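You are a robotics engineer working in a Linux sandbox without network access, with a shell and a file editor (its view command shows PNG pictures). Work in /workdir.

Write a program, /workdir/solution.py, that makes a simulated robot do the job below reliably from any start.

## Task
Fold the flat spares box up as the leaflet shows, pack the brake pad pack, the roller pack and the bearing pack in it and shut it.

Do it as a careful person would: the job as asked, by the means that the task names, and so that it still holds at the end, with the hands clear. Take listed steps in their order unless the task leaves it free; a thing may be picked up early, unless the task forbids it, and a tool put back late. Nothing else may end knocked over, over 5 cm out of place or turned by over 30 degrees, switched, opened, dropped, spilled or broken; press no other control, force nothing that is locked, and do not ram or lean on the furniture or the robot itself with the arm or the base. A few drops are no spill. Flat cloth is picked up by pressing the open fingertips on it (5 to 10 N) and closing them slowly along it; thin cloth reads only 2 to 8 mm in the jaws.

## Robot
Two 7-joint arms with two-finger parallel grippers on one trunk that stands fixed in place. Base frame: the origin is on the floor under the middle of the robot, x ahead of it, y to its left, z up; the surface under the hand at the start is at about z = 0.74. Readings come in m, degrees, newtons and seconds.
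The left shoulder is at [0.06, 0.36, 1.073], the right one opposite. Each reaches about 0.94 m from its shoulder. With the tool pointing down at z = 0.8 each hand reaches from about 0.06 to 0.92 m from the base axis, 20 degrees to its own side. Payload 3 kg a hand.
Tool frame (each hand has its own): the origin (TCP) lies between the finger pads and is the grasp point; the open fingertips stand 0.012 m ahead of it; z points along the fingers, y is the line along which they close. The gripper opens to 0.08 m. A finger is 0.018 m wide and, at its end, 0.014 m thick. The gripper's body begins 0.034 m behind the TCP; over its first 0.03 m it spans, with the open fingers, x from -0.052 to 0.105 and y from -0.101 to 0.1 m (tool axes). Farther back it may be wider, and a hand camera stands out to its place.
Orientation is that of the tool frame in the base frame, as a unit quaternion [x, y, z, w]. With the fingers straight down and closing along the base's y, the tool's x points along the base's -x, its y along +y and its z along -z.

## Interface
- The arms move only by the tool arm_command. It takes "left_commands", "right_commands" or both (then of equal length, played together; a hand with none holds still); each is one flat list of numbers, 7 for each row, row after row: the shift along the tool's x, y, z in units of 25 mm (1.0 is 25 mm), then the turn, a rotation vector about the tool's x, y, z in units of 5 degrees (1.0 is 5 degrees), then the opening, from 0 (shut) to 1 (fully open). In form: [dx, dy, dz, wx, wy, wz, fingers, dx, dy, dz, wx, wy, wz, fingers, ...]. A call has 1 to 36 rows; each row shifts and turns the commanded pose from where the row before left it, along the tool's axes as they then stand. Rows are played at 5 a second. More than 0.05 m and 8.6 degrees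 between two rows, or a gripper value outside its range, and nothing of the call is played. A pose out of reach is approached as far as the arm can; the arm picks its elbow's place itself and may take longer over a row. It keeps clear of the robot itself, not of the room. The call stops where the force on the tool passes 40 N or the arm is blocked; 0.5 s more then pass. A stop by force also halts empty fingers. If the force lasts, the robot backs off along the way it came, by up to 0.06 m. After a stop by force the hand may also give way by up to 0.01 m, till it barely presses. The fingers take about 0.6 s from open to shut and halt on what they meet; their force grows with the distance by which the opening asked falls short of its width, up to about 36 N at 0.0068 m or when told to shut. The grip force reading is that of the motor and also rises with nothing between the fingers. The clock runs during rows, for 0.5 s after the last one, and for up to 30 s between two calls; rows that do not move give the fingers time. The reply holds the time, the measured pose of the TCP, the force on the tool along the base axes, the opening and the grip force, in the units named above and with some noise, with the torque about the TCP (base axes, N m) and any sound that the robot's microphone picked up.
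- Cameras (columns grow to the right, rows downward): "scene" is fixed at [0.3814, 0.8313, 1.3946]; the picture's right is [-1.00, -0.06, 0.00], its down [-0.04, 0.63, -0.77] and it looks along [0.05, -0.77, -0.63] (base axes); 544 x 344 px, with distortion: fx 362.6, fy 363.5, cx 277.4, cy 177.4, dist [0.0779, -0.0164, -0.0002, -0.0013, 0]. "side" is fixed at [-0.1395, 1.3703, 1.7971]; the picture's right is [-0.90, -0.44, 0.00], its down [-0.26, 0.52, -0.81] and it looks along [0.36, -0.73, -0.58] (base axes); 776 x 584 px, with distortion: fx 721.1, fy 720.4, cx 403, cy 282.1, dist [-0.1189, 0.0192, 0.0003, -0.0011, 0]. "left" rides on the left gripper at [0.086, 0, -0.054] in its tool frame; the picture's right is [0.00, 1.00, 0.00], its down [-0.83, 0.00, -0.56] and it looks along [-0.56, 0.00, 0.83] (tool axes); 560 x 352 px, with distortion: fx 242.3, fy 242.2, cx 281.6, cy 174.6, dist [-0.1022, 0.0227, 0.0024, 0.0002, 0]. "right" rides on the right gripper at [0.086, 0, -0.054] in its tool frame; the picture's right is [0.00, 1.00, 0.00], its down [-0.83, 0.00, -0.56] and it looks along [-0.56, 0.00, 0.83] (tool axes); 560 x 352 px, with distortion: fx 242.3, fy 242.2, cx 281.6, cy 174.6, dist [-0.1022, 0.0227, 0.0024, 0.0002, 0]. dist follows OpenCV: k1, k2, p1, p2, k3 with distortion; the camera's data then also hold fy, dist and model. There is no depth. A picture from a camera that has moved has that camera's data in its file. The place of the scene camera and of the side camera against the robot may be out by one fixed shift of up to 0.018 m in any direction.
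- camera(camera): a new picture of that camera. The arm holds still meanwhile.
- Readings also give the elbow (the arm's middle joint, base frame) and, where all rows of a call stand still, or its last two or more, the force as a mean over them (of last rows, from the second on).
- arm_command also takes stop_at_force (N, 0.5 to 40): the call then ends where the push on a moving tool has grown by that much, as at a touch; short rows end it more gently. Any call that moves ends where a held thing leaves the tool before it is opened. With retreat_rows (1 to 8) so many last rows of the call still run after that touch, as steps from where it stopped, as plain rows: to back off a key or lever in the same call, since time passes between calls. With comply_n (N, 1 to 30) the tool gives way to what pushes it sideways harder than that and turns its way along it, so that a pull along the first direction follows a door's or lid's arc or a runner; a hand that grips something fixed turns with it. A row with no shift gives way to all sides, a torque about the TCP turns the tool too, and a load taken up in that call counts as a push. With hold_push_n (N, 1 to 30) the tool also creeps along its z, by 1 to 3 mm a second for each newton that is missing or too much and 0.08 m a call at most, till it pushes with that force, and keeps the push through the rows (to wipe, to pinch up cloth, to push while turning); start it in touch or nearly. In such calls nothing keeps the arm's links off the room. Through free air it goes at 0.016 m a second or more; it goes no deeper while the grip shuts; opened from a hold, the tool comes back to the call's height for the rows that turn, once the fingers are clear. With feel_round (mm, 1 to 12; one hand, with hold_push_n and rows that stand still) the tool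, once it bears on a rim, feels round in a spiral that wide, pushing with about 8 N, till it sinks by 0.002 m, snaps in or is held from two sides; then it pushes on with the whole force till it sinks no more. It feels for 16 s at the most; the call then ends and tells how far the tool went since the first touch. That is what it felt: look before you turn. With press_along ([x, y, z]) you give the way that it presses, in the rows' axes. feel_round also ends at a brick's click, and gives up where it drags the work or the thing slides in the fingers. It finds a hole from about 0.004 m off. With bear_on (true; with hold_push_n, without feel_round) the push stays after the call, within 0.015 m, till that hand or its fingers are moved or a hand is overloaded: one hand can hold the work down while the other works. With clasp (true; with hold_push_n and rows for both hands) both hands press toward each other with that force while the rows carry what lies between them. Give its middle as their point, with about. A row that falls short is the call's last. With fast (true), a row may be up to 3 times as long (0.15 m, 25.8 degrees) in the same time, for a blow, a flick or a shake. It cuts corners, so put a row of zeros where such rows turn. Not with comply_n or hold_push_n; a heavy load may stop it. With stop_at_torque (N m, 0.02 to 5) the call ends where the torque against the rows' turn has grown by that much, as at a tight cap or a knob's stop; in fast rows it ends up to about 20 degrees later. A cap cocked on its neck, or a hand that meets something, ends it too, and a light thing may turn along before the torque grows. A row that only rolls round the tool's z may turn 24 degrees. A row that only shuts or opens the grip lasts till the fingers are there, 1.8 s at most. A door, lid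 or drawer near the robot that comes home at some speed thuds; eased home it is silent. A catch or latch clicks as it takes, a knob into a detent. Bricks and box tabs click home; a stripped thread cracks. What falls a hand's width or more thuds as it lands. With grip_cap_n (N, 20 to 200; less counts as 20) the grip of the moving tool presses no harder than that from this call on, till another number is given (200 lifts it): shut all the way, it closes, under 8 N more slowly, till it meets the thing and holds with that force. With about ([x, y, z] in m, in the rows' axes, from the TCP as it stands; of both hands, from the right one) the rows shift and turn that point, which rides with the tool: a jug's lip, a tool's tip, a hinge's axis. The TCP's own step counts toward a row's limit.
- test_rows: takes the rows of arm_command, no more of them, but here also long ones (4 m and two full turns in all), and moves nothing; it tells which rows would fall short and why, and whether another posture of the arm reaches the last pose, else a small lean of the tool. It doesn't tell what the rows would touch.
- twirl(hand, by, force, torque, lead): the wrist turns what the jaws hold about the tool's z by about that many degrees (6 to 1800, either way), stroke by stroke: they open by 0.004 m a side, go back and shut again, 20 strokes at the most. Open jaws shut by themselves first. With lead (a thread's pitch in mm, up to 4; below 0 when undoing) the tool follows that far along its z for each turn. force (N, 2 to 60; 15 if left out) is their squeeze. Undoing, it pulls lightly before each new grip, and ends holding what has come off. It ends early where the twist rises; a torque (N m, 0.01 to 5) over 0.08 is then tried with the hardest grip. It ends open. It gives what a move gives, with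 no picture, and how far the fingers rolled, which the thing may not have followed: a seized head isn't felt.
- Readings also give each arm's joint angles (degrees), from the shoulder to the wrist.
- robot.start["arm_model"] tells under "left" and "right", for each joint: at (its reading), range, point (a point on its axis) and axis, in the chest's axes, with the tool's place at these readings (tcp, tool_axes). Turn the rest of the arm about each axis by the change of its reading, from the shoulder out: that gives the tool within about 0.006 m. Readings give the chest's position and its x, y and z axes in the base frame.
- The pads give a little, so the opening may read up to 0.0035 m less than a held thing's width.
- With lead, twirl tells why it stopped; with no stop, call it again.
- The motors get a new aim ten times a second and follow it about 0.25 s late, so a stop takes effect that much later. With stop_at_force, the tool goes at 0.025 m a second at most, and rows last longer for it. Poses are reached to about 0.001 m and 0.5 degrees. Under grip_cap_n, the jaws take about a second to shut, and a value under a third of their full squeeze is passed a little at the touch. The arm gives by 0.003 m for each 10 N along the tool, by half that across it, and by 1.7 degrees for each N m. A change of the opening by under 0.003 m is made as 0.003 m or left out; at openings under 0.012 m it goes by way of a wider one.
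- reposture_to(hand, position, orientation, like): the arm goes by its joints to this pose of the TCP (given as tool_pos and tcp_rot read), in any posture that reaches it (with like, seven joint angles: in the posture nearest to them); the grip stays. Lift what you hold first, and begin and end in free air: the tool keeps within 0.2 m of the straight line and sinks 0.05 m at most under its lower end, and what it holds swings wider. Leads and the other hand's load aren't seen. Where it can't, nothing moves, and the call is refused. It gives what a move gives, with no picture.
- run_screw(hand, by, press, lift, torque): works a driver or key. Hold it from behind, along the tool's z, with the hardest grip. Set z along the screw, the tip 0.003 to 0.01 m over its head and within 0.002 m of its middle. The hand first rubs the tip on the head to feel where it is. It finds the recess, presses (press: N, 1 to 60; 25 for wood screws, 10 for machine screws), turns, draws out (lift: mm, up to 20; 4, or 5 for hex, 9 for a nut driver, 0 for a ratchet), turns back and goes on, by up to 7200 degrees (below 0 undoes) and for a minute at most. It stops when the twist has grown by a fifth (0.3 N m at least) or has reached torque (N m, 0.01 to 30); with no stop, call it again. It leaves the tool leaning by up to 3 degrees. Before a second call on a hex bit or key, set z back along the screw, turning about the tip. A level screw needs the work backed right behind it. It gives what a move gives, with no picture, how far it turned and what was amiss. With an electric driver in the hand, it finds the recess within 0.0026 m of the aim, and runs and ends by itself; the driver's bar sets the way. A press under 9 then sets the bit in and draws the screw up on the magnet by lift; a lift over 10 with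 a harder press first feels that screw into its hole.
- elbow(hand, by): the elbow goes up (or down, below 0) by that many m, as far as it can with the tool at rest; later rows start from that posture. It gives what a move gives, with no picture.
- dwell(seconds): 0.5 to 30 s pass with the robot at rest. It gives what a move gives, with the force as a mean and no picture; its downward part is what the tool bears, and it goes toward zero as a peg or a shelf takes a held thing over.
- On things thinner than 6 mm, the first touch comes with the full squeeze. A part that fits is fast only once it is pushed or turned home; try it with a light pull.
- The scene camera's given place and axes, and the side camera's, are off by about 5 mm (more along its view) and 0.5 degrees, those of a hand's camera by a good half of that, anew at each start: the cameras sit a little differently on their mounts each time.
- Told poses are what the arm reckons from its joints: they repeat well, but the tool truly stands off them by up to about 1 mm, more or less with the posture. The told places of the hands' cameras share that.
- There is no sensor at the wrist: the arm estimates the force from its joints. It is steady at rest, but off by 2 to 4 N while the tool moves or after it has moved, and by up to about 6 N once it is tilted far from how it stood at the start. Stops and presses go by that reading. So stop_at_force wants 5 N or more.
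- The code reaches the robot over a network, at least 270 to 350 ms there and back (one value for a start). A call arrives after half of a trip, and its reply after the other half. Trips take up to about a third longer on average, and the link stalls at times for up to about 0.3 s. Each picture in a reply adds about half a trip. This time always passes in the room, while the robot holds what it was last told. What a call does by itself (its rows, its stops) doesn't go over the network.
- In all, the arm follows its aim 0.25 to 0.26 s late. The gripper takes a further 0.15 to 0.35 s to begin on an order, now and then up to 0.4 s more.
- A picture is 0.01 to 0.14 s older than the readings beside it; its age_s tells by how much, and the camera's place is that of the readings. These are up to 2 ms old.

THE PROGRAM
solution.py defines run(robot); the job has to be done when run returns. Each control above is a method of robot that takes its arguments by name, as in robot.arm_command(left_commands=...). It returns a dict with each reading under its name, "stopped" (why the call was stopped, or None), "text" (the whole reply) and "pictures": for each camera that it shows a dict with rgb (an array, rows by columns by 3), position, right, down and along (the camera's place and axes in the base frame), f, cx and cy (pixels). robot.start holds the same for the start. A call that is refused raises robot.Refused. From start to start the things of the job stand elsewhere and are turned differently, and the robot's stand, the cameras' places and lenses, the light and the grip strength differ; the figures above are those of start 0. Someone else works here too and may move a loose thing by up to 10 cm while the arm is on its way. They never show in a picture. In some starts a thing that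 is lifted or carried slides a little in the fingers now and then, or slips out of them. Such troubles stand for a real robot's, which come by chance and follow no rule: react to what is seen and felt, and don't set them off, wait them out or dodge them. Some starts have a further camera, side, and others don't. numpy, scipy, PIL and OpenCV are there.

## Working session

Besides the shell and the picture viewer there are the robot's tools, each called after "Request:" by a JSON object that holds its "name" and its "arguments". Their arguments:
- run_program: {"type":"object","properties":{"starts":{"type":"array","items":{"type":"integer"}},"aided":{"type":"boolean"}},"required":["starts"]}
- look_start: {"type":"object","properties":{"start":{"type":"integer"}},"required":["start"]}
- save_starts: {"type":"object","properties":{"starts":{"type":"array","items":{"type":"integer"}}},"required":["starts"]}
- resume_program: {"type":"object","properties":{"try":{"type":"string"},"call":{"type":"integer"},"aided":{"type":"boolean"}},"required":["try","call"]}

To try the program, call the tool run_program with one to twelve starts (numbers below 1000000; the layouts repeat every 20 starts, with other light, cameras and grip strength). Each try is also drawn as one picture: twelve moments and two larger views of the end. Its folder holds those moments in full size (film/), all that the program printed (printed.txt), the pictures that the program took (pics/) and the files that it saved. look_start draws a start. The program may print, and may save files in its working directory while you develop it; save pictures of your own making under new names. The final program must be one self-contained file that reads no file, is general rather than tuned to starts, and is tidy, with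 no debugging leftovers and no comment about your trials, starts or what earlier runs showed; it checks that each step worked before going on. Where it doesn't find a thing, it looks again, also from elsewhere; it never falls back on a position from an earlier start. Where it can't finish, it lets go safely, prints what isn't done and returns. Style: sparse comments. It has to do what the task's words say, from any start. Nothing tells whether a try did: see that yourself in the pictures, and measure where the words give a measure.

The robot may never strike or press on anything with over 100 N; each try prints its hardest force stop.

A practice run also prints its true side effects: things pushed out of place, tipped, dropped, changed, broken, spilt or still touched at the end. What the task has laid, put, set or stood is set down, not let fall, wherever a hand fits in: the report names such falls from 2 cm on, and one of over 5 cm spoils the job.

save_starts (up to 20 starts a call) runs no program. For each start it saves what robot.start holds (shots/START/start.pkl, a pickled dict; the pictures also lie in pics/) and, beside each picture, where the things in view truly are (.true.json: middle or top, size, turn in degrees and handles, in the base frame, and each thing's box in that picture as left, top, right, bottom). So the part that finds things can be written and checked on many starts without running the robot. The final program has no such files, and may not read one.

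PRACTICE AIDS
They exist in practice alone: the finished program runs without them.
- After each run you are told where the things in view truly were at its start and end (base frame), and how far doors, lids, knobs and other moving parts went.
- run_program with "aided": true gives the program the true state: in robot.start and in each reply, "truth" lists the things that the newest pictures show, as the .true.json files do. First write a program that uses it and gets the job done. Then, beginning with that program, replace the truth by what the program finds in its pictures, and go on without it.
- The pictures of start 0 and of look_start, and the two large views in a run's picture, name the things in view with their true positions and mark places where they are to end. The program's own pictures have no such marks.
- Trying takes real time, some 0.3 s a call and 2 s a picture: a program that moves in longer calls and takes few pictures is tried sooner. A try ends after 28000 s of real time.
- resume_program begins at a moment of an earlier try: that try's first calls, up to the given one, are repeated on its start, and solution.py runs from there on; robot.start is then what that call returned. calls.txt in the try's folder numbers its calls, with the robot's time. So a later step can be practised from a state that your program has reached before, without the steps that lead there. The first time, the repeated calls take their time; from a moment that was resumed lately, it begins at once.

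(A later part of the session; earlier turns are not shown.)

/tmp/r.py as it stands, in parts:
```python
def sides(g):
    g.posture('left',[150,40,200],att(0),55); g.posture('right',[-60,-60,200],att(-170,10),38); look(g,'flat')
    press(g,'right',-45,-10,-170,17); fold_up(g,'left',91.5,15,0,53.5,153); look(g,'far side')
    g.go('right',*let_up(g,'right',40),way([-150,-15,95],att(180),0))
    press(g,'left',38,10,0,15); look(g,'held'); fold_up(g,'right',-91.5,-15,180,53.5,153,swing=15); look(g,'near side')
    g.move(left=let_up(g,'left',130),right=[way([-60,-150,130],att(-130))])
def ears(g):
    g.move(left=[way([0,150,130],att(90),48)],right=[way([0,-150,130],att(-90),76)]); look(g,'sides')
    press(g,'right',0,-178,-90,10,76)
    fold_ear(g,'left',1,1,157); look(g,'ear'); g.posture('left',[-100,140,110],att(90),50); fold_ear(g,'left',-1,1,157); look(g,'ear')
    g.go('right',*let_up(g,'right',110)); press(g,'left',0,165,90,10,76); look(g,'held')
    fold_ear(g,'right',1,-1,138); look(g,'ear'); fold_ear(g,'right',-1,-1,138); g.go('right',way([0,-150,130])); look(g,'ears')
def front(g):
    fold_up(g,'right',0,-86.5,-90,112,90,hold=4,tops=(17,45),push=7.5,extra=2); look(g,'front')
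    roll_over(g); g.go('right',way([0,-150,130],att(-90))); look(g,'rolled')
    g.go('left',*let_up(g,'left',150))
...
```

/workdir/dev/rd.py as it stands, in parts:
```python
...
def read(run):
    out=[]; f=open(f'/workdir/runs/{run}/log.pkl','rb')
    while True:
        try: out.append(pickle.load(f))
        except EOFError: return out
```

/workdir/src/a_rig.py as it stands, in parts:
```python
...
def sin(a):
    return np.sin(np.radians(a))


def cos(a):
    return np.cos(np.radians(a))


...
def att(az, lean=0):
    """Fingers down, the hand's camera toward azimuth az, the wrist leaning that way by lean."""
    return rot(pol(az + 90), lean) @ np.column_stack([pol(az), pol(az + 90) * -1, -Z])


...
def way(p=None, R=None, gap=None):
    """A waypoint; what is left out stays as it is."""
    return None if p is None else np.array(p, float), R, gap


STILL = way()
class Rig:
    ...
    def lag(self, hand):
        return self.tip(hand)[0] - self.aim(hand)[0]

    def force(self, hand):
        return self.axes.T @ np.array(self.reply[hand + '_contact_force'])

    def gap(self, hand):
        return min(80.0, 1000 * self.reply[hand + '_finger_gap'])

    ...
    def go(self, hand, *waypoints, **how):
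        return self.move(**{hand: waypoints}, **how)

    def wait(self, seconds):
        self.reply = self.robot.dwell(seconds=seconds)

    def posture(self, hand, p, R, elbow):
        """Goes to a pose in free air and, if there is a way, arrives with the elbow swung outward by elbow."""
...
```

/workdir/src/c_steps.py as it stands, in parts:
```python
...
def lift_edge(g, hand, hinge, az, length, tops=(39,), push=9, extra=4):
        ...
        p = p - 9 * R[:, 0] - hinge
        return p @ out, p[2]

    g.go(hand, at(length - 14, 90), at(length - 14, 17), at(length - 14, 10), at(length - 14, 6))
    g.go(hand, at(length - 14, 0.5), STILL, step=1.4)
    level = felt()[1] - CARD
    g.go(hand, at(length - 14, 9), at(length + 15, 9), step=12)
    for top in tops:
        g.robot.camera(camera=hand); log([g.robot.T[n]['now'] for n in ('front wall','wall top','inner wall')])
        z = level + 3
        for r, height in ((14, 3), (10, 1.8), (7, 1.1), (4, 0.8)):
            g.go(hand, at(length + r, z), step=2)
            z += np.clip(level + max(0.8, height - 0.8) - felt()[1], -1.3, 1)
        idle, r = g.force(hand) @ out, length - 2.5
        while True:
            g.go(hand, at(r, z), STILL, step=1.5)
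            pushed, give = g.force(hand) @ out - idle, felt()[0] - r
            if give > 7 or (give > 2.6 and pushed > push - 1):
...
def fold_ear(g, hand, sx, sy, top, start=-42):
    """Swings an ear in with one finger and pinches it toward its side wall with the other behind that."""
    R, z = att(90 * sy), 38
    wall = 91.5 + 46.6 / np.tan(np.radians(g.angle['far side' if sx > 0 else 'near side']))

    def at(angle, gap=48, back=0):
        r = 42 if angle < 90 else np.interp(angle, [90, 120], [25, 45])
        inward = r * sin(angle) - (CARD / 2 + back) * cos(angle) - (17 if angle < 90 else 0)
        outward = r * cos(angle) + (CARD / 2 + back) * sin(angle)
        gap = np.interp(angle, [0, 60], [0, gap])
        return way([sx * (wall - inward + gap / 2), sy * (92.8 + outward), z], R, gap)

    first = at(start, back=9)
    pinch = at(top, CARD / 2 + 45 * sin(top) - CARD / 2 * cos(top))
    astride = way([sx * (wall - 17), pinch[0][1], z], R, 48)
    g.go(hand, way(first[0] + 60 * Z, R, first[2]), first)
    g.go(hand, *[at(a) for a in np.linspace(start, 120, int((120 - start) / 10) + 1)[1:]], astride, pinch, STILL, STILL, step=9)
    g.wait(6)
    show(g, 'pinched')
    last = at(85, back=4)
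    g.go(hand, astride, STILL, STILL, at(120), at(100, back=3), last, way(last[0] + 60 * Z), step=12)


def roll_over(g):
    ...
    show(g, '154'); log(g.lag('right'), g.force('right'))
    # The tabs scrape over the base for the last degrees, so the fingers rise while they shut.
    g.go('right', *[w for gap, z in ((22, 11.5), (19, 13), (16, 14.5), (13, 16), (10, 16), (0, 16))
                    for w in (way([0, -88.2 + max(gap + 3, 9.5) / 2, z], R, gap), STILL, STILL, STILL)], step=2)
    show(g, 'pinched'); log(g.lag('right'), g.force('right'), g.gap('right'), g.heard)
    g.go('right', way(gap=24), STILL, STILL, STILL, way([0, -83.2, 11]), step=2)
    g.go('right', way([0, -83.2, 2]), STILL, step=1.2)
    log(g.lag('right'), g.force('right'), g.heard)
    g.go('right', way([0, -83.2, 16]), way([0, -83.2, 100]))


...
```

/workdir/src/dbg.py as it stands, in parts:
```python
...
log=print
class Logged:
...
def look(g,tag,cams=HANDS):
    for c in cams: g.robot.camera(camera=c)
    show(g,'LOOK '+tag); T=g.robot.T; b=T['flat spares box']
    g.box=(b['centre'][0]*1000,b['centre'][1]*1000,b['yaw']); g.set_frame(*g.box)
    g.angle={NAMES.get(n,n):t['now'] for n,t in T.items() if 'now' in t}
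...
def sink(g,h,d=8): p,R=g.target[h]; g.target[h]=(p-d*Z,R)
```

```bash
cd /workdir; cat dev/fold2.py; sed -n 67,89p dev/fold1.py; tail -22 runs/037_start2/solution.py; tail -25 runs/040_start2/solution.py; cat runs/038_start2/printed.txt runs/039_start2/printed.txt | cut -c1-160 | head -50
```

```text
def roll(g):
    R=att(-180); x=0
    g.move(left=[(g.meas('left')[0]+[0,0,10],),([0,60,110],),([0,150,110],att(90,0,10),1)],quiet=True); g.setbox()
    press(g,'left',[0,165],att(90,0,10),76,8); g.setbox()
    def at(y,z,gap,R=R): return np.array([x,y-gap/2,z]),R,gap/80
    def chain(th,back=0):
        s,k=np.sin(np.radians(th)),np.cos(np.radians(th))
        return at(-86.5-112*k-1.4*s-17.2-back,1.4+112*s-1.4*k-10,60)
    def hem(b,gap=60,R=R):
        d=lambda a:np.array([np.sin(np.radians(a)),np.cos(np.radians(a))])
        r=43 if b<90 else np.interp(b,[90,150,180],[31,38,41])
        y,z=np.array([-86.5,54.7])+6.7*d(b/2)+r*d(b)+1.4*d(b-90)
        y-=13.5 if b<90 else 0
        return at(y,z,gap or y+88.5,R)
    th=g.truth()['front wall']['now']+2
    p=chain(th,10); g.move(right=[(p[0]+Z*40,R,0.75),p],quiet=True)
    g.move(right=[chain(t) for t in np.linspace(th,88,8)]+[hem(b) for b in(22,35,50,65,80,90)],step=8,quiet=True); g.show('flat'); print(err(g,'right'))
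    g.move(right=[hem(100,60,R),hem(112,60,R),hem(112,0,R),(None,),(None,)],step=5,quiet=True); g.show('112'); print(err(g,'right'),g.last['right_finger_gap'],g.last['right_grip_force'])
    for b0 in(117,137,157):
        g.move(right=[hem(b,0,R) for b in range(b0,b0+17,4)]+[(None,)],step=5,quiet=True); g.show(str(b0+16)); print(err(g,'right'),g.last['right_finger_gap'],g.last['right_grip_force'])
    def st(t): g.show(t); print(err(g,'right'),g.force('right'),g.last['right_finger_gap'],g.last['right_grip_force'])
    g.move(right=[([x,-83.0,12],R,11.5/80),(None,),(None,)],step=2,quiet=True); st('loose')
    g.move(right=[([x,-83.0,5],R),(None,)],step=1.2,quiet=True); st('palm')
    g.move(right=[(None,None,0),(None,),(None,),(None,)],quiet=True); st('shut')
    g.move(right=[(None,None,0.3),(None,),(None,),(None,)],quiet=True); st('open')
    g.move(right=[([x,-83.2,16],),(None,None,0.6),(None,),(None,),(None,)],quiet=True); st('raised')
def ear(g,h,sx,sy,ths,top=138,hold=6,a0=-40):
    z=38; R=att(90*sy); hx=91.5+(48-1.4)/np.tan(np.radians(ths))
    def at(al,gap=48,back=0):
        a=np.radians(al); r=42 if al<90 else np.interp(al,[90,120],[25,45])
        u,v=r*np.array([np.sin(a),np.cos(a)])+(1.4+back)*np.array([-np.cos(a),np.sin(a)])
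        if al<90: u-=17
        gap=np.interp(al,[0,60],[0,gap])
        return np.array([sx*(hx-u+gap/2),sy*(83.5+v+9.3),z]),R,gap/80
    p=at(a0,back=9)
    g.move(**{h:[(p[0]+Z*60,R,0),p]},quiet=True)
    a=np.radians(top); gap=1.4+45*np.sin(a)-1.4*np.cos(a); e=at(top,gap)
    g.move(**{h:[at(t) for t in range(a0+10,121,10)]+[([sx*(hx-17),e[0][1],z],R,0.6)]},step=9,quiet=True)
    g.move(**{h:[e,(None,),(None,)]},quiet=True); g.last=g.r.dwell(seconds=hold); g.show('pinched %.1f'%(g.last[h+'_finger_gap']*1000-gap))
    g.move(**{h:[([sx*(hx-17),e[0][1],z],R,0.6),(None,),(None,),at(120),at(100,back=3),at(85,back=4),(at(85,back=4)[0]+Z*60,)]},step=12,quiet=True); g.show('ear')
def nudge(g,h,sx,sy):
    R=att(90*sy); P=lambda x,z:([sx*(x-24),sy*25,z],R,0.6)
    g.move(**{h:[P(106,85),P(106,42)]},quiet=True)
    g.move(**{h:[P(90.5,42),(None,),P(100,42),P(100,52)]},step=4,quiet=True); g.move(**{h:[P(100,90)]},quiet=True); g.show('nudged')
def ears(g,top):
    g.move(left=[([60,150,130],att(90),0.6)],right=[([0,-175,130],att(-90))],quiet=True); g.show('look',['left','right'])
    press(g,'right',[0,-178],att(-90,0,-10),76,8); g.setbox(); T=g.truth()
    ear(g,'left',1,1,T['right side']['now'],top); g.setbox(); ear(g,'left',-1,1,T['left side']['now'],top); g.setbox()
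    g.move(right=[([0,-178,15],),([0,-160,110],att(-90),0.6)],quiet=True)
    press(g,'left',[0,165],att(90,0,10),76,8); g.setbox()
    ear(g,'right',1,-1,T['right side']['now'],top); g.setbox(); nudge(g,'right',1,-1); ear(g,'right',-1,-1,T['left side']['now'],top); g.setbox(); nudge(g,'right',-1,-1)
    g.move(left=[([0,165,15],),([0,150,130],att(90))],right=[([0,-150,130],)],quiet=True); g.setbox()
def sides(g,top):
    g.posture('left',[150,40,200],att(0,0,0),55); g.move(right=[([-60,-150,200],att(-90),0.75)],quiet=True); g.posture('right',[-60,-60,200],att(-165,-10,0),40)
    press(g,'right',[-45,-35],att(-165,-15,0)); g.setbox()
    lev=lift_edge(g,'left',[91.5,25],0,53.5); g.setbox(); fold(g,'left',[91.5,25],0,53.5,g.truth()['right side']['now']-4,top,lev)
    g.move(right=[([-45,-35,15],),([-150,-25,90],att(180),0)],quiet=True); g.setbox()
    press(g,'left',[45,35],att(0,14,0)); g.setbox()
    lev=lift_edge(g,'right',[-91.5,-25],180,53.5); g.setbox(); fold(g,'right',[-91.5,-25],180,53.5,g.truth()['left side']['now']-4,top,lev,yaw=15)
    g.move(left=[([45,35,15],),([60,35,130],)],quiet=True); g.setbox()
def roll(g):
    R=att(-180); x=0
    g.move(left=[(g.meas('left')[0]+[0,0,10],),([0,60,110],),([0,100,110],att(90,0,10),1)],quiet=True); g.setbox()
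    g.move(left=[([0,82,80],att(90,0,15),1),([0,82,66],)],quiet=True); g.move(left=[([0,82,48],),(None,)],step=2.5,quiet=True); print(err(g,'left'),g.force('left')); g.show('ears down',['right']); g.setbox()
    def at(y,z,gap,R=R): return np.array([x,y-gap/2,z]),R,gap/80
    def chain(th,back=0):
        s,k=np.sin(np.radians(th)),np.cos(np.radians(th))
        return at(-86.5-112*k-1.4*s-17.2-back,1.4+112*s-1.4*k-10,60)
    def hem(b,gap=60,R=R):
        d=lambda a:np.array([np.sin(np.radians(a)),np.cos(np.radians(a))])
        r=43 if b<90 else np.interp(b,[90,150,180],[31,38,41])
        y,z=np.array([-86.5,54.7])+6.7*d(b/2)+r*d(b)+1.4*d(b-90)
        y-=13.5 if b<90 else 0
        return at(y,z,gap or y+88.5,R)
    th=g.truth()['front wall']['now']+2
    p=chain(th,10); g.move(right=[(p[0]+Z*40,R,0.75),p],quiet=True)
    g.move(right=[chain(t) for t in np.linspace(th,88,8)]+[hem(b) for b in(22,35,50,65,80,90)],step=8,quiet=True); g.show('flat'); print(err(g,'right'))
    R=att(-180)
    g.move(right=[hem(100,60,R),hem(112,60,R),hem(112,0,R),(None,),(None,)],step=5,quiet=True); g.show('112')
    g.move(right=[hem(b,0,R) for b in range(117,171,4)]+[(None,)],step=5,quiet=True); g.show('170'); print(err(g,'right'),g.last['right_finger_gap'],g.last['right_grip_force'])
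    g.move(right=[([x,-83.2,13.5],R,0.1),(None,),(None,None,0),(None,),(None,),(None,)],quiet=True); g.show('shut'); print(err(g,'right'),g.last['right_finger_gap'],g.last['right_grip_force'])
    g.move(right=[(None,None,0.3),(None,),(None,),(None,)],quiet=True); g.show('open')
    g.move(right=[([x,-83.2,70],),([-30,-150,130],att(-90))],quiet=True); g.show('up',['left','right'])
    R=att(90*sy); P=lambda x,z:([sx*(x-24),sy*25,z],R,0.6)
    g.move(**{h:[P(106,85),P(106,42)]},quiet=True)
    g.move(**{h:[P(90.5,42),(None,),P(100,42),P(100,52)]},step=4,quiet=True); g.move(**{h:[P(100,90)]},quiet=True); g.show('nudged')
def ears(g,top):
    g.move(left=[([60,150,130],att(90),0.6)],right=[([0,-175,130],att(-90))],quiet=True); g.show('look',['left','right'])
    press(g,'right',[0,-178],att(-90,0,-10),76,8); g.setbox(); T=g.truth()
    ear(g,'left',1,1,T['right side']['now'],top); g.setbox(); ear(g,'left',-1,1,T['left side']['now'],top); g.setbox()
    g.move(right=[([0,-178,15],),([0,-160,110],att(-90),0.6)],quiet=True)
    press(g,'left',[0,165],att(90,0,10),76,8); g.setbox()
    ear(g,'right',1,-1,T['right side']['now'],top); g.setbox(); nudge(g,'right',1,-1); ear(g,'right',-1,-1,T['left side']['now'],top); g.setbox(); nudge(g,'right',-1,-1)
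    g.move(left=[([0,165,15],),([0,150,130],att(90))],right=[([0,-150,130],)],quiet=True); g.setbox()
def sides(g,top):
    g.posture('left',[150,40,200],att(0,0,0),55); g.move(right=[([-60,-150,200],att(-90),0.75)],quiet=True); g.posture('right',[-60,-60,200],att(-165,-10,0),40)
    press(g,'right',[-45,-35],att(-165,-15,0)); g.setbox()
    lev=lift_edge(g,'left',[91.5,25],0,53.5); g.setbox(); fold(g,'left',[91.5,25],0,53.5,g.truth()['right side']['now']-4,top,lev)
    g.move(right=[([-45,-35,15],),([-150,-25,90],att(180),0)],quiet=True); g.setbox()
    press(g,'left',[45,35],att(0,14,0)); g.setbox()
    lev=lift_edge(g,'right',[-91.5,-25],180,53.5); g.setbox(); fold(g,'right',[-91.5,-25],180,53.5,g.truth()['left side']['now']-4,top,lev,yaw=15)
    g.move(left=[([45,35,15],),([60,35,130],)],quiet=True); g.setbox()
def run(robot):
    g=Rig(Logged(robot)); g.show('start',['left','right','side']); g.setbox()
    sides(g,158); ears(g,138); front(g); roll(g)
    g.posture('left',[150,40,200],att(0,0,0),55); g.move(right=[([-60,-150,200],att(-90),0.75)],quiet=True); g.posture('right',[-60,-60,200],att(-165,-10,0),40)
    press(g,'right',[-45,-35],att(-165,-15,0)); g.setbox()
    lev=lift_edge(g,'left',[91.5,25],0,53.5); g.setbox(); fold(g,'left',[91.5,25],0,53.5,g.truth()['right side']['now']-4,top,lev)
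    g.move(right=[([-45,-35,15],),([-150,-25,90],att(180),0)],quiet=True); g.setbox()
    press(g,'left',[45,35],att(0,14,0)); g.setbox()
    lev=lift_edge(g,'right',[-91.5,-25],180,53.5); g.setbox(); fold(g,'right',[-91.5,-25],180,53.5,g.truth()['left side']['now']-4,top,lev,yaw=15)
    g.move(left=[([45,35,15],),([60,35,130],)],quiet=True); g.setbox()
def run(robot):
    g=Rig(Logged(robot)); g.show('start',['left','right','side']); g.setbox()
    g.cmd['left']=(g.cmd['left'][0]-[0,0,7.8],g.cmd['left'][1]); R=att(-180); x=0
    g.cmd['right']=(g.cmd['right'][0]-[1.8,1.4,2],g.cmd['right'][1])
    def at(y,z,gap,R=R): return np.array([x,y-gap/2,z]),R,gap/80
    def hem(b,gap=60,R=R):
        d=lambda a:np.array([np.sin(np.radians(a)),np.cos(np.radians(a))])
        y,z=np.array([-79.8,54.5])+45*d(b)+1.4*d(b-90)
        return at(y,max(z,11.5),gap or y+88.5,R)
    def st(t): g.show(t); print(err(g,'right'),g.force('right'),g.last['right_finger_gap'],g.last['right_grip_force'],[l for l in g.last['text'].split('\n') if 'click' in l])
    g.move(right=[hem(122,0),(None,),(None,)]+[hem(b,0,R) for b in range(126,155,4)]+[(None,)],step=5,quiet=True); st(154)
    for gap,z in((22,11.5),(19,13),(16,14.5),(13,16),(10,16),(0,16)):
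        g.move(right=[(np.array([x,-88.2+max(gap+3,9.5)/2,z]),R,gap/80),(None,),(None,),(None,)],step=2,quiet=True); st(gap)
    g.move(right=[(None,None,0.3),(None,),(None,),(None,)],quiet=True); st('open')
    for z in(8,5,2):
        g.move(right=[([x,-83.2,z],),(None,)],step=1.2,quiet=True); st(z)
    g.move(right=[([x,-83.2,16],),(None,None,0.6),(None,),(None,),(None,)],quiet=True); st('raised')
    g.move(right=[([x,-83.2,70],),([-30,-150,130],att(-90))],quiet=True); g.show('up',['left','right'])
## start t 261.3 (array([450., 112., 741.]), 0.0, 0) fw=90 iw=33 lbe=80 lfe=93 ls=90 rbe=82 rfe=93 rs=90 wt=93
## 153 t 264.8 (array([0., 0., 1.]), 0.0, 0) fw=90 iw=48 lbe=80 lfe=91 ls=90 rbe=82 rfe=91 rs=90 wt=98
[1.5 1.3 3.2] [1.1 0.4 5.5] 0.0278 2.1 []
## 173 t 267.5 (array([0., 0., 1.]), 0.0, 0) fw=90 iw=67 lbe=80 lfe=90 ls=90 rbe=82 rfe=90 rs=90 wt=94
[1.6 3.5 7.8] [-0.7 -0.7 17.8] 0.02 19.8 []
## loose t 269.1 (array([0., 0., 1.]), 0.0, 0) fw=89 iw=72 lbe=80 lfe=90 ls=90 rbe=82 rfe=90 rs=90 wt=90
[ 1.8  4.8 11.2] [-0.1  1.5 24.4] 0.019 28.1 []
## shut t 270.7 (array([0., 0., 1.]), 0.0, 0) fw=89 iw=74 lbe=80 lfe=90 ls=90 rbe=81 rfe=90 rs=90 wt=89
[ 1.8  4.8 11.2] [-0.2  1.4 24.5] 0.0187 27.7 []
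## open t 273.8 (array([0., 0., 2.]), 0.0, 0) fw=88 iw=74 lbe=80 lfe=90 ls=90 rbe=81 rfe=90 rs=90 wt=84
[ 1.8  5.4 11.9] [ 1.1  1.4 -0.7] 0.0239 1.3 []
## raised t 276.0 (array([0., 0., 2.]), 0.0, 0) fw=88 iw=67 lbe=80 lfe=90 ls=90 rbe=81 rfe=90 rs=90 wt=86
[1.5 1.1 0.7] [2.3 0.8 1.6] 0.0481 0.0 []
## start t 261.3 (array([450., 112., 741.]), 0.0, 0) fw=90 iw=33 lbe=80 lfe=93 ls=90 rbe=82 rfe=93 rs=90 wt=93
## 154 t 266.2 (array([0., 0., 1.]), 0.0, 0) fw=90 iw=53 lbe=80 lfe=90 ls=90 rbe=81 rfe=90 rs=90 wt=98
[2.  1.1 2.7] [ 2.1 -0.7  5.2] 0.0299 2.8 []
## 22 t 268.5 (array([0., 0., 1.]), 0.0, 0) fw=90 iw=63 lbe=80 lfe=90 ls=90 rbe=81 rfe=90 rs=90 wt=96
[1.9 1.4 2.3] [ 2.9 -0.6  4.8] 0.0239 6.7 []
## 18 t 270.1 (array([0., 0., 1.]), 0.0, 0) fw=89 iw=68 lbe=80 lfe=90 ls=90 rbe=81 rfe=90 rs=90 wt=93
[1.9 2.1 2.5] [1.1 2.1 3.4] 0.0218 19.6 []
## 14 t 271.7 (array([0., 0., 1.]), 0.0, 0) fw=89 iw=78 lbe=80 lfe=90 ls=90 rbe=81 rfe=90 rs=90 wt=86
[1.8 3.4 2.9] [1.6 3.9 3. ] 0.0195 27.9 []
## 10 t 274.1 (array([0., 0., 1.]), 0.0, 0) fw=90 iw=101 lbe=80 lfe=90 ls=90 rbe=81 rfe=90 rs=90 wt=71
[1.7 2.5 3.5] [2.4 5.5 3.3] 0.0135 26.9 []
## 0 t 275.7 (array([0., 0., 2.]), 0.0, 0) bw=-1 fw=90 iw=109 lbe=80 lfe=90 ls=90 lid=1 rbe=81 rfe=90 rs=90 wt=72
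[2.  0.4 3. ] [ 1.9 -0.8  6.9] 0.0091 31.5 []
## open t 278.6 (array([0., 0., 2.]), 0.0, 0) bw=-1 fw=90 iw=102 lbe=80 lfe=90 ls=90 lid=1 rbe=81 rfe=90 rs=90 wt=77
[1.7 0.3 3.3] [ 2.3  1.  -0.7] 0.0242 0.0 []
## raised t 280.8 (array([0., 0., 2.]), 0.0, 0) bw=-1 fw=90 iw=101 lbe=80 lfe=90 ls=90 lid=1 rbe=81 rfe=90 rs=90 wt=78
[2.1 0.4 0.5] [ 1.2 -0.  -0.9] 0.0481 0.2 []
```

```bash
cd /workdir; python3 - <<'E'
s=open('src/c_steps.py').read()
s=s.replace("        g.robot.camera(camera=hand); log([g.robot.T[n]['now'] for n in ('front wall','wall top','inner wall')])\n","")
s=s.replace("    wall = 91.5 + 46.6 / np.tan(np.radians(g.angle['far side' if sx > 0 else 'near side']))\n","    wall = 91.5 + 46.6 / np.tan(np.radians(min(93, g.angle['far side' if sx > 0 else 'near side'])))\n")
s=s.replace("    g.go('right', way([0, -83.2, 16]), way([0, -83.2, 100]))","    g.go('right', way([0, -83.2, 16]), way(gap=46), STILL, STILL, way([0, -83.2, 100]))")
open('src/c_steps.py','w').write(s)
s=open('/tmp/r.py').read().replace("53.5,153","53.5,165").replace("g.posture('left',[-100,140,110],att(90),50); ","")
s=s.replace("fold_ear(g,'left',1,1,157); look(g,'ear'); fold_ear(g,'left',-1,1,157)","fold_ear(g,'left',-1,1,157); look(g,'ear'); fold_ear(g,'left',1,1,157)")
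open('/tmp/r.py','w').write(s)
E
cat > /tmp/r2.py <<'E'
def run(robot):
    g=Rig(Logged(robot)); look(g,'start'); sides(g); ears(g); front(g)
E
cat src/a_rig.py src/c_steps.py src/dbg.py /tmp/r.py /tmp/r2.py > solution.py; sed -n 18,26p runs/049_start2/calls.txt
```

```text
18 35.6 s arm_command
19 39.6 s arm_command
20 41.8 s arm_command
21 42.1 s camera
22 42.7 s camera
23 46.4 s reposture_to
24 51.0 s reposture_to
25 51.3 s camera
26 51.7 s camera
```

Request:
{"name": "resume_program", "arguments": {"try": "049_start2", "call": 22, "aided": true}}

```text
start 2: the program ran to its end; ended at 358 s after 128 calls; force stops 0; side effects: none; picture: runs/056_start2/film.png
truly, at the start (base frame, m): flat spares box middle [0.449, 0.109, 0.741], turned -1.0 degrees; brake pad pack middle [0.438, -0.238, 0.75], turned -107.0 degrees; flat spares box inside top [0.449, 0.111, 0.743], turned -1.0 degrees; roller pack middle [0.619, -0.097, 0.75], turned -84.0 degrees; bearing pack middle [0.553, -0.288, 0.749], turned -136.0 degrees; leaflet middle [0.822, 0.07, 0.873], turned -86.0 degrees; flat spares box right side middle [0.568, 0.108, 0.741], turned to 0.0 degrees (shut 90.0, open 0.0); flat spares box right back ear middle [0.569, 0.221, 0.741], turned to 0.0 degrees (shut 90.0, open 0.0); flat spares box right front ear middle [0.566, -0.004, 0.741], turned to -0.0 degrees (shut 90.0, open 0.0); flat spares box right lid wing middle [0.559, 0.333, 0.741], turned to 0.0 degrees (shut 90.0, open 0.0); flat spares box inner wall middle [0.448, -0.063, 0.741], turned to -0.0 degrees (shut 90.0, open 0.0); flat spares box back wall middle [0.451, 0.223, 0.741], turned to -0.0 degrees (shut 90.0, open 0.0); flat spares box wall top middle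 [0.448, -0.034, 0.741], turned to -0.0 degrees (shut 90.0, open 0.0); flat spares box front wall middle [0.448, -0.004, 0.741], turned to -0.0 degrees (shut 90.0, open 0.0); flat spares box lid middle [0.452, 0.331, 0.741], turned to 0.0 degrees (shut 90.0, open 0.0); flat spares box left front ear middle [0.33, -0.002, 0.741], turned to -0.0 degrees (shut 90.0, open 0.0)
truly, at the end (base frame, m): flat spares box middle [0.456, 0.06, 0.742], turned 12.0 degrees; brake pad pack middle [0.438, -0.238, 0.75], turned -107.0 degrees; flat spares box inside top [0.456, 0.061, 0.743], turned 12.0 degrees; roller pack middle [0.66, -0.24, 0.75], turned -170.0 degrees; bearing pack middle [0.553, -0.288, 0.749], turned -136.0 degrees; flat spares box inner wall middle [0.476, -0.032, 0.801], turned to 49.3 degrees (shut 90.0, open 0.0); flat spares box wall top middle [0.481, -0.056, 0.786], turned to 53.5 degrees (shut 90.0, open 0.0); flat spares box front wall middle [0.478, -0.041, 0.762], turned to 51.6 degrees (shut 90.0, open 0.0); flat spares box right front ear middle [0.535, -0.01, 0.768], turned to 87.3 degrees (shut 90.0, open 0.0); flat spares box left front ear middle [0.413, -0.036, 0.768], turned to 87.3 degrees (shut 90.0, open 0.0); flat spares box back wall middle [0.432, 0.17, 0.742], turned to -0.0 degrees (shut 90.0, open 0.0); flat spares box lid middle [0.409, 0.276, 0.741], turned to 0.0 degrees (shut 90.0, open 0.0); flat spares box left back ear middle [0.378, 0.128, 0.768], turned to 90.5 degrees (shut 90.0, open 0.0); flat spares box right back ear middle [0.5, 0.152, 0.768], turned to 93.6 degrees (shut 90.0, open 0.0); flat spares box right lid wing middle [0.514, 0.302, 0.742], turned to 0.3 degrees (shut 90.0, open 0.0); flat spares box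 left lid wing middle [0.303, 0.257, 0.742], turned to 0.3 degrees (shut 90.0, open 0.0)
truly, parts that move: flat spares box right side turns from 90 (shut) to 0 (open) degrees: 0 at the start, 0 to 157.9 on the way, 90 at the end; flat spares box right back ear turns from 90 (shut) to 0 (open) degrees: 0 at the start, -63.2 to 158.8 on the way, 93.6 at the end; flat spares box right front ear turns from 90 (shut) to 0 (open) degrees: -0 at the start, -68.8 to 138.2 on the way, 87.3 at the end; flat spares box right lid wing turns from 90 (shut) to 0 (open) degrees: 0 at the start, 0 to 0.3 on the way, 0.3 at the end; flat spares box inner wall turns from 90 (shut) to 0 (open) degrees: -0 at the start, -0.8 to 97.6 on the way, 49.3 at the end; flat spares box back wall turns from 90 (shut) to 0 (open) degrees: -0 at the start, -0.1 to 4.8 on the way, -0 at the end; flat spares box wall top turns from 90 (shut) to 0 (open) degrees: -0 at the start, -0.2 to 97.6 on the way, 53.5 at the end; flat spares box front wall turns from 90 (shut) to 0 (open) degrees: -0 at the start, -0.1 to 91.1 on the way, 51.6 at the end
4 21.6] -0.5999999999999999
## LOOK held t 111.0 [ 1.  -0.2  1. ] 12.0 0 rbe=-35 rfe=-38 rs=94
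lift right lev 0.3 z 1.2 edge -2.1 give 4.5 push 8.5
  top r -1.9 [-14.1  -2.7   5.7]
## ajar t 135.4 [4.1 0.1 1. ] 12.0 0 ls=12 rbe=-35 rfe=-38 rs=94
bend [-3.5  1.   9.3] [-7.7 -5.  21.4]
## top t 143.5 [ 3.9 -0.8  1. ] 12.0 0 lbe=-44 lfe=-44 ls=152 rbe=-35 rfe=-38 rs=94
## LOOK near side t 154.9 [ 3.9 -0.8  1. ] 12.0 0 lbe=-42 lfe=-42 ls=95 rbe=-35 rfe=-38 rs=94
## LOOK sides t 160.9 [0. 0. 1.] 12.0 0 lbe=-42 lfe=-42 ls=95 rbe=-35 rfe=-38 rs=94
press right [0.1 1.  6.9] [-3.8 -0.8 20.5] -1.7999999999999998
## pinched t 184.0 [ 1.  -0.2  1. ] 12.0 0 lbe=156 lfe=-42 ls=89 rbe=-35 rfe=-38 rs=93
## LOOK ear t 187.6 [ 1.  -0.2  2. ] 12.0 0 lbe=91 lfe=-42 ls=88 rbe=-35 rfe=-38 rs=93
## pinched t 204.0 [-1.   0.2  1. ] 12.0 0 lbe=91 lfe=-42 ls=88 rbe=159 rfe=-38 rs=95
## LOOK ear t 207.8 [-1.   0.2  2. ] 12.0 0 lbe=91 lfe=-42 ls=88 rbe=94 rfe=-38 rs=89
press left [ 0.1 -0.4  6.4] [-1.7  2.2 23.3] 0.29999999999999993
## LOOK held t 216.5 [0. 0. 2.] 12.0 0 lbe=91 lfe=-42 ls=88 rbe=94 rfe=-38 rs=89
## pinched t 232.1 [ 1.  -0.2  1. ] 12.0 0 lbe=91 lfe=-42 ls=88 rbe=94 rfe=138 rs=90
## LOOK ear t 235.5 [ 1.  -0.2  2. ] 12.0 0 lbe=91 lfe=-42 ls=88 rbe=94 rfe=81 rs=87
## pinched t 251.4 [0. 0. 2.] 12.0 0 lbe=91 lfe=138 ls=88 rbe=94 rfe=81 rs=87
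## LOOK ears t 256.5 [0. 0. 2.] 12.0 0 lbe=91 lfe=81 ls=86 rbe=94 rfe=81 rs=87
lift right lev 0.4 z 1.4 edge -1.3 give 3.4 push 8.6
  top r -2.0 [  0.1 -11.1   0.5]
lift right lev 0.4 z 0.2 edge 0.2 give 3.7 push 9.3
  top r -4.9 [ 1.4 -4.7  0.1]
## ajar t 302.1 [0. 0. 2.] 12.0 0 fw=10 iw=-1 lbe=91 lfe=81 ls=86 rbe=94 rfe=81 rs=87 wt=3
bend [-0.3 -0.3 -1.1] [ 1.5 -1.7  1. ]
## top t 310.6 [ 0.2  1.  13. ] 12.0 6 bw=5 fw=80 iw=4 lbe=91 lfe=88 ls=86 lid=2 rbe=94 rfe=88 rs=87 wt=9
## LOOK front t 318.1 [0. 0. 2.] 12.0 0 fw=43 iw=1 lbe=91 lfe=81 ls=86 rbe=94 rfe=81 rs=87 wt=5
## over t 329.4 [0. 0. 1.] 12.0 0 fw=91 iw=21 lbe=91 lfe=98 ls=86 rbe=94 rfe=98 rs=87 wt=64
## 133 t 333.2 [0. 0. 1.] 12.0 0 fw=91 iw=49 lbe=91 lfe=94 ls=88 rbe=94 rfe=94 rs=88 wt=80
## 154 t 336.6 [0. 0. 1.] 12.0 0 fw=90 iw=54 lbe=90 lfe=90 ls=90 rbe=94 rfe=90 rs=90 wt=98
[0.4 0.8 1.6] [ 1.1 -1.2  4.7]
## pinched t 344.0 [0. 0. 1.] 12.0 0 fw=89 iw=98 lbe=90 lfe=90 ls=90 rbe=94 rfe=90 rs=90 wt=74
[-0.3  2.6  0. ] [2.2 3.8 2.1] 14.8 
[-0.   2.   8.7] [-6.  -4.  24.7] 
## LOOK rolled t 355.1 [0. 0. 2.] 12.0 0 fw=52 iw=49 lbe=90 lfe=87 ls=90 rbe=94 rfe=87 rs=90 wt=54
```

```bash
cd /workdir; grep -n "31[6-9]\.[0-9] s\|32[0-9]\.[0-9] s" runs/056_start2/calls.txt; head -12 runs/056_start2/printed.txt
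cat > /tmp/r2.py <<'E'
def st(g,t):
    T=g.robot.T; n=lambda k:T[k]['now'] if k in T else -1
    log(t,'fw %.0f wt %.0f iw %.0f sides %.0f %.0f ears %.0f %.0f'%tuple(n(k) for k in('front wall','wall top','inner wall','left side','right side','left front ear','right front ear')),g.lag('right'),g.force('right'),'gap %.1f'%g.gap('right'),g.reply['right_grip_force'],g.heard)
def roll_over(g):
    R = att(-180)
    def at(y, z, gap):
        return way([0, y - gap / 2, z], R, gap)
    def stand(angle, back=0):
        return at(-103.7 - 112 * cos(angle) - 1.4 * sin(angle) - back, 112 * sin(angle) - 1.4 * cos(angle) - 8.6, 60)
    def ray(angle):
        return np.array([sin(angle), cos(angle)])
    def over(angle, gap=None):
        r = np.interp(angle, [50, 80, 90, 105, 180], [43, 52, 44, 47, 41])
        y, z = [-86.5, 54.7] + 6.7 * ray(min(0.7*angle,70)) + r * ray(angle) + 1.4 * ray(angle - 90)
        return at(y - (13.5 if angle < 90 else 0), z, gap or max(0,y + 88.3))
    start = min(g.angle['front wall'] + 2, 70)
    first = stand(start, 12)
    g.go('right', way(first[0] + 40 * Z, R, 60), first)
    g.go('right', *[stand(a) for a in np.linspace(start, 88, 8)], *[over(a, 60) for a in (22, 35, 50, 65, 80, 90)], step=8)
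    g.robot.camera(camera='left'); st(g,90)
    g.go('right', over(100, 60), over(108, 60), over(108), STILL, STILL, step=5); st(g,108)
    for a in (120,135,150,160):
        g.go('right', *[over(b) for b in (a-8,a-4,a)], STILL, STILL, step=5); st(g,a)
    for a in (166,172):
        g.go('right', over(a), STILL, STILL, STILL, step=2); st(g,a)
    g.go('right', way([0,-83.4,16],R,0), STILL, STILL, STILL, step=2); st(g,'shut')
    g.wait(2); st(g,'wait')
    g.go('right', way(gap=24), STILL, STILL, STILL, step=2); st(g,'open')
    g.go('right', way([0, -83.2, 11]), way([0, -83.2, 2]), STILL, step=1.2); st(g,'palm')
    g.go('right', way([0, -83.2, 16]), way(gap=46), STILL, STILL, way([0, -83.2, 100])); st(g,'up')
def run(robot):
    g=Rig(Logged(robot)); sink(g,'left',6.4); look(g,'start'); roll_over(g)
E
cat src/a_rig.py src/c_steps.py src/dbg.py /tmp/r.py /tmp/r2.py > solution.py
```

```text
136:136 318.1 s arm_command
137:137 318.4 s camera
138:138 318.8 s camera
139:139 322.6 s arm_command
140:140 329.4 s arm_command
## LOOK start t 42.7 [452.  59.   2.] 12.0 0 wt=1
## LOOK flat t 51.7 [0. 0. 2.] 12.0 0 wt=1
press right [-0.7  1.   8.6] [-1.7 -4.5 23. ] -1.3999999999999997
lift left lev 0.6 z 2.6 edge 0.5 give 4.1 push 8.9
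  top r -0.8 [12.9  2.8  4.8]
## ajar t 82.3 [-1.7  1.4  1. ] 12.0 0 rs=12
bend [ 4.5  0.2 10.9] [ 7.2  4.  24.6]
## top t 90.4 [-1.7  1.4  1. ] 12.0 0 rbe=-37 rfe=-37 rs=150
## LOOK far side t 102.0 [-1.7  1.4  1. ] 12.0 0 rbe=-35 rfe=-38 rs=94
press left [0.2 0.1 7.1] [-5.   5.4 21.6] -0.5999999999999999
## LOOK held t 111.0 [ 1.  -0.2  1. ] 12.0 0 rbe=-35 rfe=-38 rs=94
lift right lev 0.3 z 1.2 edge -2.1 give 4.5 push 8.5
```

Request:
{"name": "resume_program", "arguments": {"try": "056_start2", "call": 136, "aided": true}}

```text
start 2: the program ran to its end; ended at 360 s after 18 calls; force stops 0; side effects: spares box lid is still touched; picture: runs/057_start2/film.png
truly, at the start (base frame, m): flat spares box middle [0.449, 0.109, 0.741], turned -1.0 degrees; brake pad pack middle [0.438, -0.238, 0.75], turned -107.0 degrees; flat spares box inside top [0.449, 0.111, 0.743], turned -1.0 degrees; roller pack middle [0.619, -0.097, 0.75], turned -84.0 degrees; bearing pack middle [0.553, -0.288, 0.749], turned -136.0 degrees; leaflet middle [0.822, 0.07, 0.873], turned -86.0 degrees; flat spares box right side middle [0.568, 0.108, 0.741], turned to 0.0 degrees (shut 90.0, open 0.0); flat spares box right back ear middle [0.569, 0.221, 0.741], turned to 0.0 degrees (shut 90.0, open 0.0); flat spares box right front ear middle [0.566, -0.004, 0.741], turned to -0.0 degrees (shut 90.0, open 0.0); flat spares box right lid wing middle [0.559, 0.333, 0.741], turned to 0.0 degrees (shut 90.0, open 0.0); flat spares box inner wall middle [0.448, -0.063, 0.741], turned to -0.0 degrees (shut 90.0, open 0.0); flat spares box back wall middle [0.451, 0.223, 0.741], turned to -0.0 degrees (shut 90.0, open 0.0); flat spares box wall top middle [0.448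, -0.034, 0.741], turned to -0.0 degrees (shut 90.0, open 0.0); flat spares box front wall middle [0.448, -0.004, 0.741], turned to -0.0 degrees (shut 90.0, open 0.0); flat spares box lid middle [0.452, 0.331, 0.741], turned to 0.0 degrees (shut 90.0, open 0.0); flat spares box left front ear middle [0.33, -0.002, 0.741], turned to -0.0 degrees (shut 90.0, open 0.0)
truly, at the end (base frame, m): flat spares box middle [0.455, 0.062, 0.742], turned 12.0 degrees; brake pad pack middle [0.438, -0.238, 0.75], turned -107.0 degrees; flat spares box inside top [0.455, 0.063, 0.743], turned 12.0 degrees; roller pack middle [0.66, -0.24, 0.75], turned -170.0 degrees; bearing pack middle [0.553, -0.288, 0.749], turned -136.0 degrees; flat spares box back wall middle [0.431, 0.172, 0.742], turned to -0.4 degrees (shut 90.0, open 0.0); flat spares box inner wall middle [0.475, -0.031, 0.799], turned to 70.7 degrees (shut 90.0, open 0.0); flat spares box lid middle [0.409, 0.278, 0.741], turned to 0.4 degrees (shut 90.0, open 0.0); flat spares box wall top middle [0.48, -0.055, 0.787], turned to 37.9 degrees (shut 90.0, open 0.0); flat spares box front wall middle [0.477, -0.039, 0.762], turned to 51.6 degrees (shut 90.0, open 0.0); flat spares box right back ear middle [0.499, 0.157, 0.769], turned to 89.0 degrees (shut 90.0, open 0.0); flat spares box right front ear middle [0.535, -0.008, 0.769], turned to 86.2 degrees (shut 90.0, open 0.0); flat spares box left front ear middle [0.412, -0.035, 0.769], turned to 86.2 degrees (shut 90.0, open 0.0); flat spares box left back ear middle [0.377, 0.129, 0.769], turned to 92.7 degrees (shut 90.0, open 0.0); flat spares box right lid wing middle [0.513, 0.304, 0.742], turned to 0.3 degrees (shut 90.0, open 0.0); flat spares box left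 lid wing middle [0.303, 0.259, 0.742], turned to 0.3 degrees (shut 90.0, open 0.0)
truly, parts that move: flat spares box right side turns from 90 (shut) to 0 (open) degrees: 0 at the start, 0 to 158.1 on the way, 88.5 at the end; flat spares box right back ear turns from 90 (shut) to 0 (open) degrees: 0 at the start, -63.8 to 158.3 on the way, 89 at the end; flat spares box right front ear turns from 90 (shut) to 0 (open) degrees: -0 at the start, -69.4 to 140.4 on the way, 86.2 at the end; flat spares box right lid wing turns from 90 (shut) to 0 (open) degrees: 0 at the start, 0 to 0.3 on the way, 0.3 at the end; flat spares box inner wall turns from 90 (shut) to 0 (open) degrees: -0 at the start, -0.7 to 120.7 on the way, 70.7 at the end; flat spares box back wall turns from 90 (shut) to 0 (open) degrees: -0 at the start, -1.3 to 6.2 on the way, -0.4 at the end; flat spares box wall top turns from 90 (shut) to 0 (open) degrees: -0 at the start, -1.1 to 73.9 on the way, 37.9 at the end; flat spares box front wall turns from 90 (shut) to 0 (open) degrees: -0 at the start, -0 to 91.2 on the way, 51.6 at the end
## LOOK start t 319.1 [456.  61.   2.] 12.0 0 fw=42 iw=1 lbe=93 lfe=81 rbe=89 rfe=80 wt=1
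90 fw 91 wt 58 iw 31 sides -1 84 ears 100 98 [ 0.9 -0.3  0.6] [-1.  -4.2  2.5] gap 59.5 0.2 
108 fw 90 wt 55 iw 52 sides 85 84 ears 95 95 [1.1 0.6 1.2] [ 2.6 -1.3  2.4] gap 53.3 1.7 
120 fw 91 wt 56 iw 62 sides 85 85 ears 94 94 [0.9 0.6 2. ] [-0.1 -2.1  3.5] gap 48.9 0.1 
135 fw 91 wt 54 iw 78 sides 86 86 ears 93 93 [1.  0.6 1.9] [ 1.9 -3.2  4.7] gap 41.1 1.4 
150 fw 90 wt 55 iw 92 sides 86 86 ears 92 92 [0.8 0.8 2.2] [ 1.  -3.   5.8] gap 31.5 3.0 
160 fw 89 wt 56 iw 105 sides 87 87 ears 90 90 [0.5 0.2 1.2] [1.8 2.7 1.1] gap 23.4 0.8 
166 fw 89 wt 56 iw 109 sides 87 87 ears 90 90 [0.3 0.8 0.8] [2.2 3.2 3. ] gap 19.8 1.4 
172 fw 90 wt 56 iw 116 sides 87 88 ears 90 90 [ 0.2  0.1 -0.3] [ 1.4  3.  -0.7] gap 16.1 1.8 
shut fw 90 wt 59 iw 121 sides 87 88 ears 90 90 [ 0.2  1.  -0.9] [ 2.8  3.3 -1.7] gap 8.8 23.1 
wait fw 90 wt 59 iw 120 sides 87 88 ears 90 90 [ 0.2  1.  -0.9] [ 2.7  3.4 -1.8] gap 8.8 23.0 
open fw 90 wt 53 iw 115 sides 87 88 ears 90 90 [-0.1  1.3 -0.6] [ 2.   1.6 -0.1] gap 24.2 1.0 
palm fw 90 wt 74 iw 96 sides 87 88 ears 90 90 [0.6 1.3 9.1] [-1.8  0.7 20.7] gap 23.9 0.1 
up fw 52 wt 38 iw 71 sides 87 88 ears 86 86 [-0.1 -0.9 -0.3] [ 1.3  0.1 -0.7] gap 46.3 0.0
```

```bash
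cd /workdir; tail -8 runs/057_start2/calls.txt; python3 - <<'E'
s=open('/tmp/r2.py').read()
a=s.index("    g.wait(2)"); b=s.index("def run(")
s=s[:a]+'''    hold=g.gap('right')+0.7
    g.go('right', way(gap=hold), STILL, STILL, STILL, STILL, step=2); st(g,'light')
    for z in (11,8,5,2):
        g.go('right', way([0, -83.2, z]), STILL, step=1.2); st(g,'palm%d'%z)
    g.go('right', way(gap=24), STILL, STILL, STILL, step=2); st(g,'open')
    g.go('right', way([0, -83.2, 16]), way(gap=46), STILL, STILL, way([0, -83.2, 100])); st(g,'up')
'''+s[b:]
open('/tmp/r2.py','w').write(s)
E
cat src/a_rig.py src/c_steps.py src/dbg.py /tmp/r.py /tmp/r2.py > solution.py
```

```text
147 342.7 s arm_command
148 344.5 s arm_command
149 346.3 s arm_command
150 348.1 s arm_command
151 350.9 s dwell
152 353.8 s arm_command
153 357.4 s arm_command
154 360.2 s arm_command
```

Request:
{"name": "resume_program", "arguments": {"try": "056_start2", "call": 136, "aided": true}}

```text
start 2: the program ran to its end; ended at 365 s after 22 calls; force stops 0; side effects: spares box lid is still touched; picture: runs/058_start2/film.png
truly, at the start (base frame, m): flat spares box middle [0.449, 0.109, 0.741], turned -1.0 degrees; brake pad pack middle [0.438, -0.238, 0.75], turned -107.0 degrees; flat spares box inside top [0.449, 0.111, 0.743], turned -1.0 degrees; roller pack middle [0.619, -0.097, 0.75], turned -84.0 degrees; bearing pack middle [0.553, -0.288, 0.749], turned -136.0 degrees; leaflet middle [0.822, 0.07, 0.873], turned -86.0 degrees; flat spares box right side middle [0.568, 0.108, 0.741], turned to 0.0 degrees (shut 90.0, open 0.0); flat spares box right back ear middle [0.569, 0.221, 0.741], turned to 0.0 degrees (shut 90.0, open 0.0); flat spares box right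 front ear middle [0.566, -0.004, 0.741], turned to -0.0 degrees (shut 90.0, open 0.0); flat spares box right lid wing middle [0.559, 0.333, 0.741], turned to 0.0 degrees (shut 90.0, open 0.0); flat spares box inner wall middle [0.448, -0.063, 0.741], turned to -0.0 degrees (shut 90.0, open 0.0); flat spares box back wall middle [0.451, 0.223, 0.741], turned to -0.0 degrees (shut 90.0, open 0.0); flat spares box wall top middle [0.448, -0.034, 0.741], turned to -0.0 degrees (shut 90.0, open 0.0); flat spares box front wall middle [0.448, -0.004, 0.741], turned to -0.0 degrees (shut 90.0, open 0.0); flat spares box lid middle [0.452, 0.331, 0.741], turned to 0.0 degrees (shut 90.0, open 0.0); flat spares box left front ear middle [0.33, -0.002, 0.741], turned to -0.0 degrees (shut 90.0, open 0.0)
truly, at the end (base frame, m): flat spares box middle [0.455, 0.061, 0.742], turned 12.0 degrees; brake pad pack middle [0.438, -0.238, 0.75], turned -107.0 degrees; flat spares box inside top [0.455, 0.063, 0.743], turned 12.0 degrees; roller pack middle [0.66, -0.24, 0.75], turned -170.0 degrees; bearing pack middle [0.553, -0.288, 0.749], turned -136.0 degrees; flat spares box inner wall middle [0.475, -0.032, 0.799], turned to 70.5 degrees (shut 90.0, open 0.0); flat spares box back wall middle [0.432, 0.172, 0.742], turned to -0.5 degrees (shut 90.0, open 0.0); flat spares box lid middle [0.409, 0.278, 0.741], turned to 0.4 degrees (shut 90.0, open 0.0); flat spares box wall top middle [0.48, -0.056, 0.787], turned to 37.2 degrees (shut 90.0, open 0.0); flat spares box front wall middle [0.477, -0.04, 0.762], turned to 51.7 degrees (shut 90.0, open 0.0); flat spares box right front ear middle [0.535, -0.009, 0.769], turned to 86.1 degrees (shut 90.0, open 0.0); flat spares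 box right back ear middle [0.499, 0.156, 0.769], turned to 89.0 degrees (shut 90.0, open 0.0); flat spares box left front ear middle [0.412, -0.035, 0.769], turned to 86.1 degrees (shut 90.0, open 0.0); flat spares box left back ear middle [0.377, 0.128, 0.769], turned to 92.7 degrees (shut 90.0, open 0.0); flat spares box right lid wing middle [0.513, 0.304, 0.742], turned to 0.3 degrees (shut 90.0, open 0.0); flat spares box left lid wing middle [0.303, 0.259, 0.742], turned to 0.3 degrees (shut 90.0, open 0.0)
truly, parts that move: flat spares box right side turns from 90 (shut) to 0 (open) degrees: 0 at the start, 0 to 88.3 on the way, 88.3 at the end; flat spares box right back ear turns from 90 (shut) to 0 (open) degrees: 0 at the start, 0 to 89.1 on the way, 89 at the end; flat spares box right front ear turns from 90 (shut) to 0 (open) degrees: -0 at the start, -0 to 98.5 on the way, 86.1 at the end; flat spares box right lid wing turns from 90 (shut) to 0 (open) degrees: 0 at the start, 0 to 0.3 on the way, 0.3 at the end; flat spares box inner wall turns from 90 (shut) to 0 (open) degrees: -0 at the start, -0 to 121.3 on the way, 70.5 at the end; flat spares box back wall turns from 90 (shut) to 0 (open) degrees: -0 at the start, -1.1 to -0 on the way, -0.5 at the end; flat spares box wall top turns from 90 (shut) to 0 (open) degrees: -0 at the start, -0 to 69.4 on the way, 37.2 at the end; flat spares box front wall turns from 90 (shut) to 0 (open) degrees: -0 at the start, -0 to 91.2 on the way, 51.7 at the end
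## LOOK start t 319.1 [456.  61.   2.] 12.0 0 fw=42 iw=1 lbe=93 lfe=81 rbe=89 rfe=80 wt=1
90 fw 91 wt 58 iw 31 sides -1 84 ears 100 98 [ 1.  -0.4  0.4] [-1.  -4.2  2.5] gap 59.5 0.1 
108 fw 90 wt 55 iw 52 sides 85 84 ears 95 95 [0.8 0.3 1.1] [ 2.6 -1.3  2.4] gap 53.3 1.6 
120 fw 91 wt 56 iw 62 sides 85 85 ears 94 94 [0.9 0.8 1.8] [-0.1 -2.1  3.5] gap 48.9 0.4 
135 fw 91 wt 54 iw 78 sides 86 86 ears 93 93 [1.1 0.7 2.1] [ 1.9 -3.2  4.7] gap 41.1 1.5 
150 fw 90 wt 55 iw 92 sides 86 86 ears 92 92 [1.  0.7 2.3] [ 1.  -3.   5.8] gap 31.5 3.6 
160 fw 89 wt 55 iw 105 sides 87 87 ears 90 90 [0.3 0.2 1.1] [1.3 2.9 1.2] gap 23.4 0.4 
166 fw 89 wt 56 iw 110 sides 87 87 ears 90 90 [0.4 0.4 1. ] [2.4 2.9 3.4] gap 18.7 1.4 
172 fw 90 wt 56 iw 116 sides 87 88 ears 90 90 [ 0.  -0.1  0.2] [ 1.4  2.8 -0.7] gap 16.1 1.2 
shut fw 90 wt 59 iw 121 sides 87 88 ears 90 90 [ 0.   0.9 -0.6] [ 2.3  2.7 -0.5] gap 8.8 22.9 
light fw 90 wt 57 iw 121 sides 87 88 ears 90 90 [ 0.   1.4 -0.2] [ 0.4  6.5 -2. ] gap 10.1 4.5 
palm11 fw 90 wt 59 iw 119 sides 87 88 ears 90 90 [0.4 0.6 2.2] [ 1.2 -1.2  2.9] gap 9.9 3.4 
palm8 fw 90 wt 59 iw 119 sides 87 88 ears 90 90 [0.3 0.8 4.6] [-0.7 -3.9 10.7] gap 9.9 3.7 
palm5 fw 90 wt 62 iw 116 sides 87 88 ears 90 90 [0.5 1.  7.3] [-3.4 -5.4 18.4] gap 10.1 3.7 
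palm2 fw 90 wt 69 iw 109 sides 87 88 ears 90 90 [0.8 0.9 9.7] [-1.6 -5.3 22.2] gap 10.4 5.0 
open fw 89 wt 61 iw 108 sides 87 88 ears 90 90 [ 0.4  1.1 10.8] [0.7 1.1 0.4] gap 24.2 1.0 
up fw 52 wt 37 iw 70 sides 87 88 ears 86 86 [-0.3 -0.1 -0.7] [ 2.2 -1.8 -1.1] gap 46.0 0.1
```

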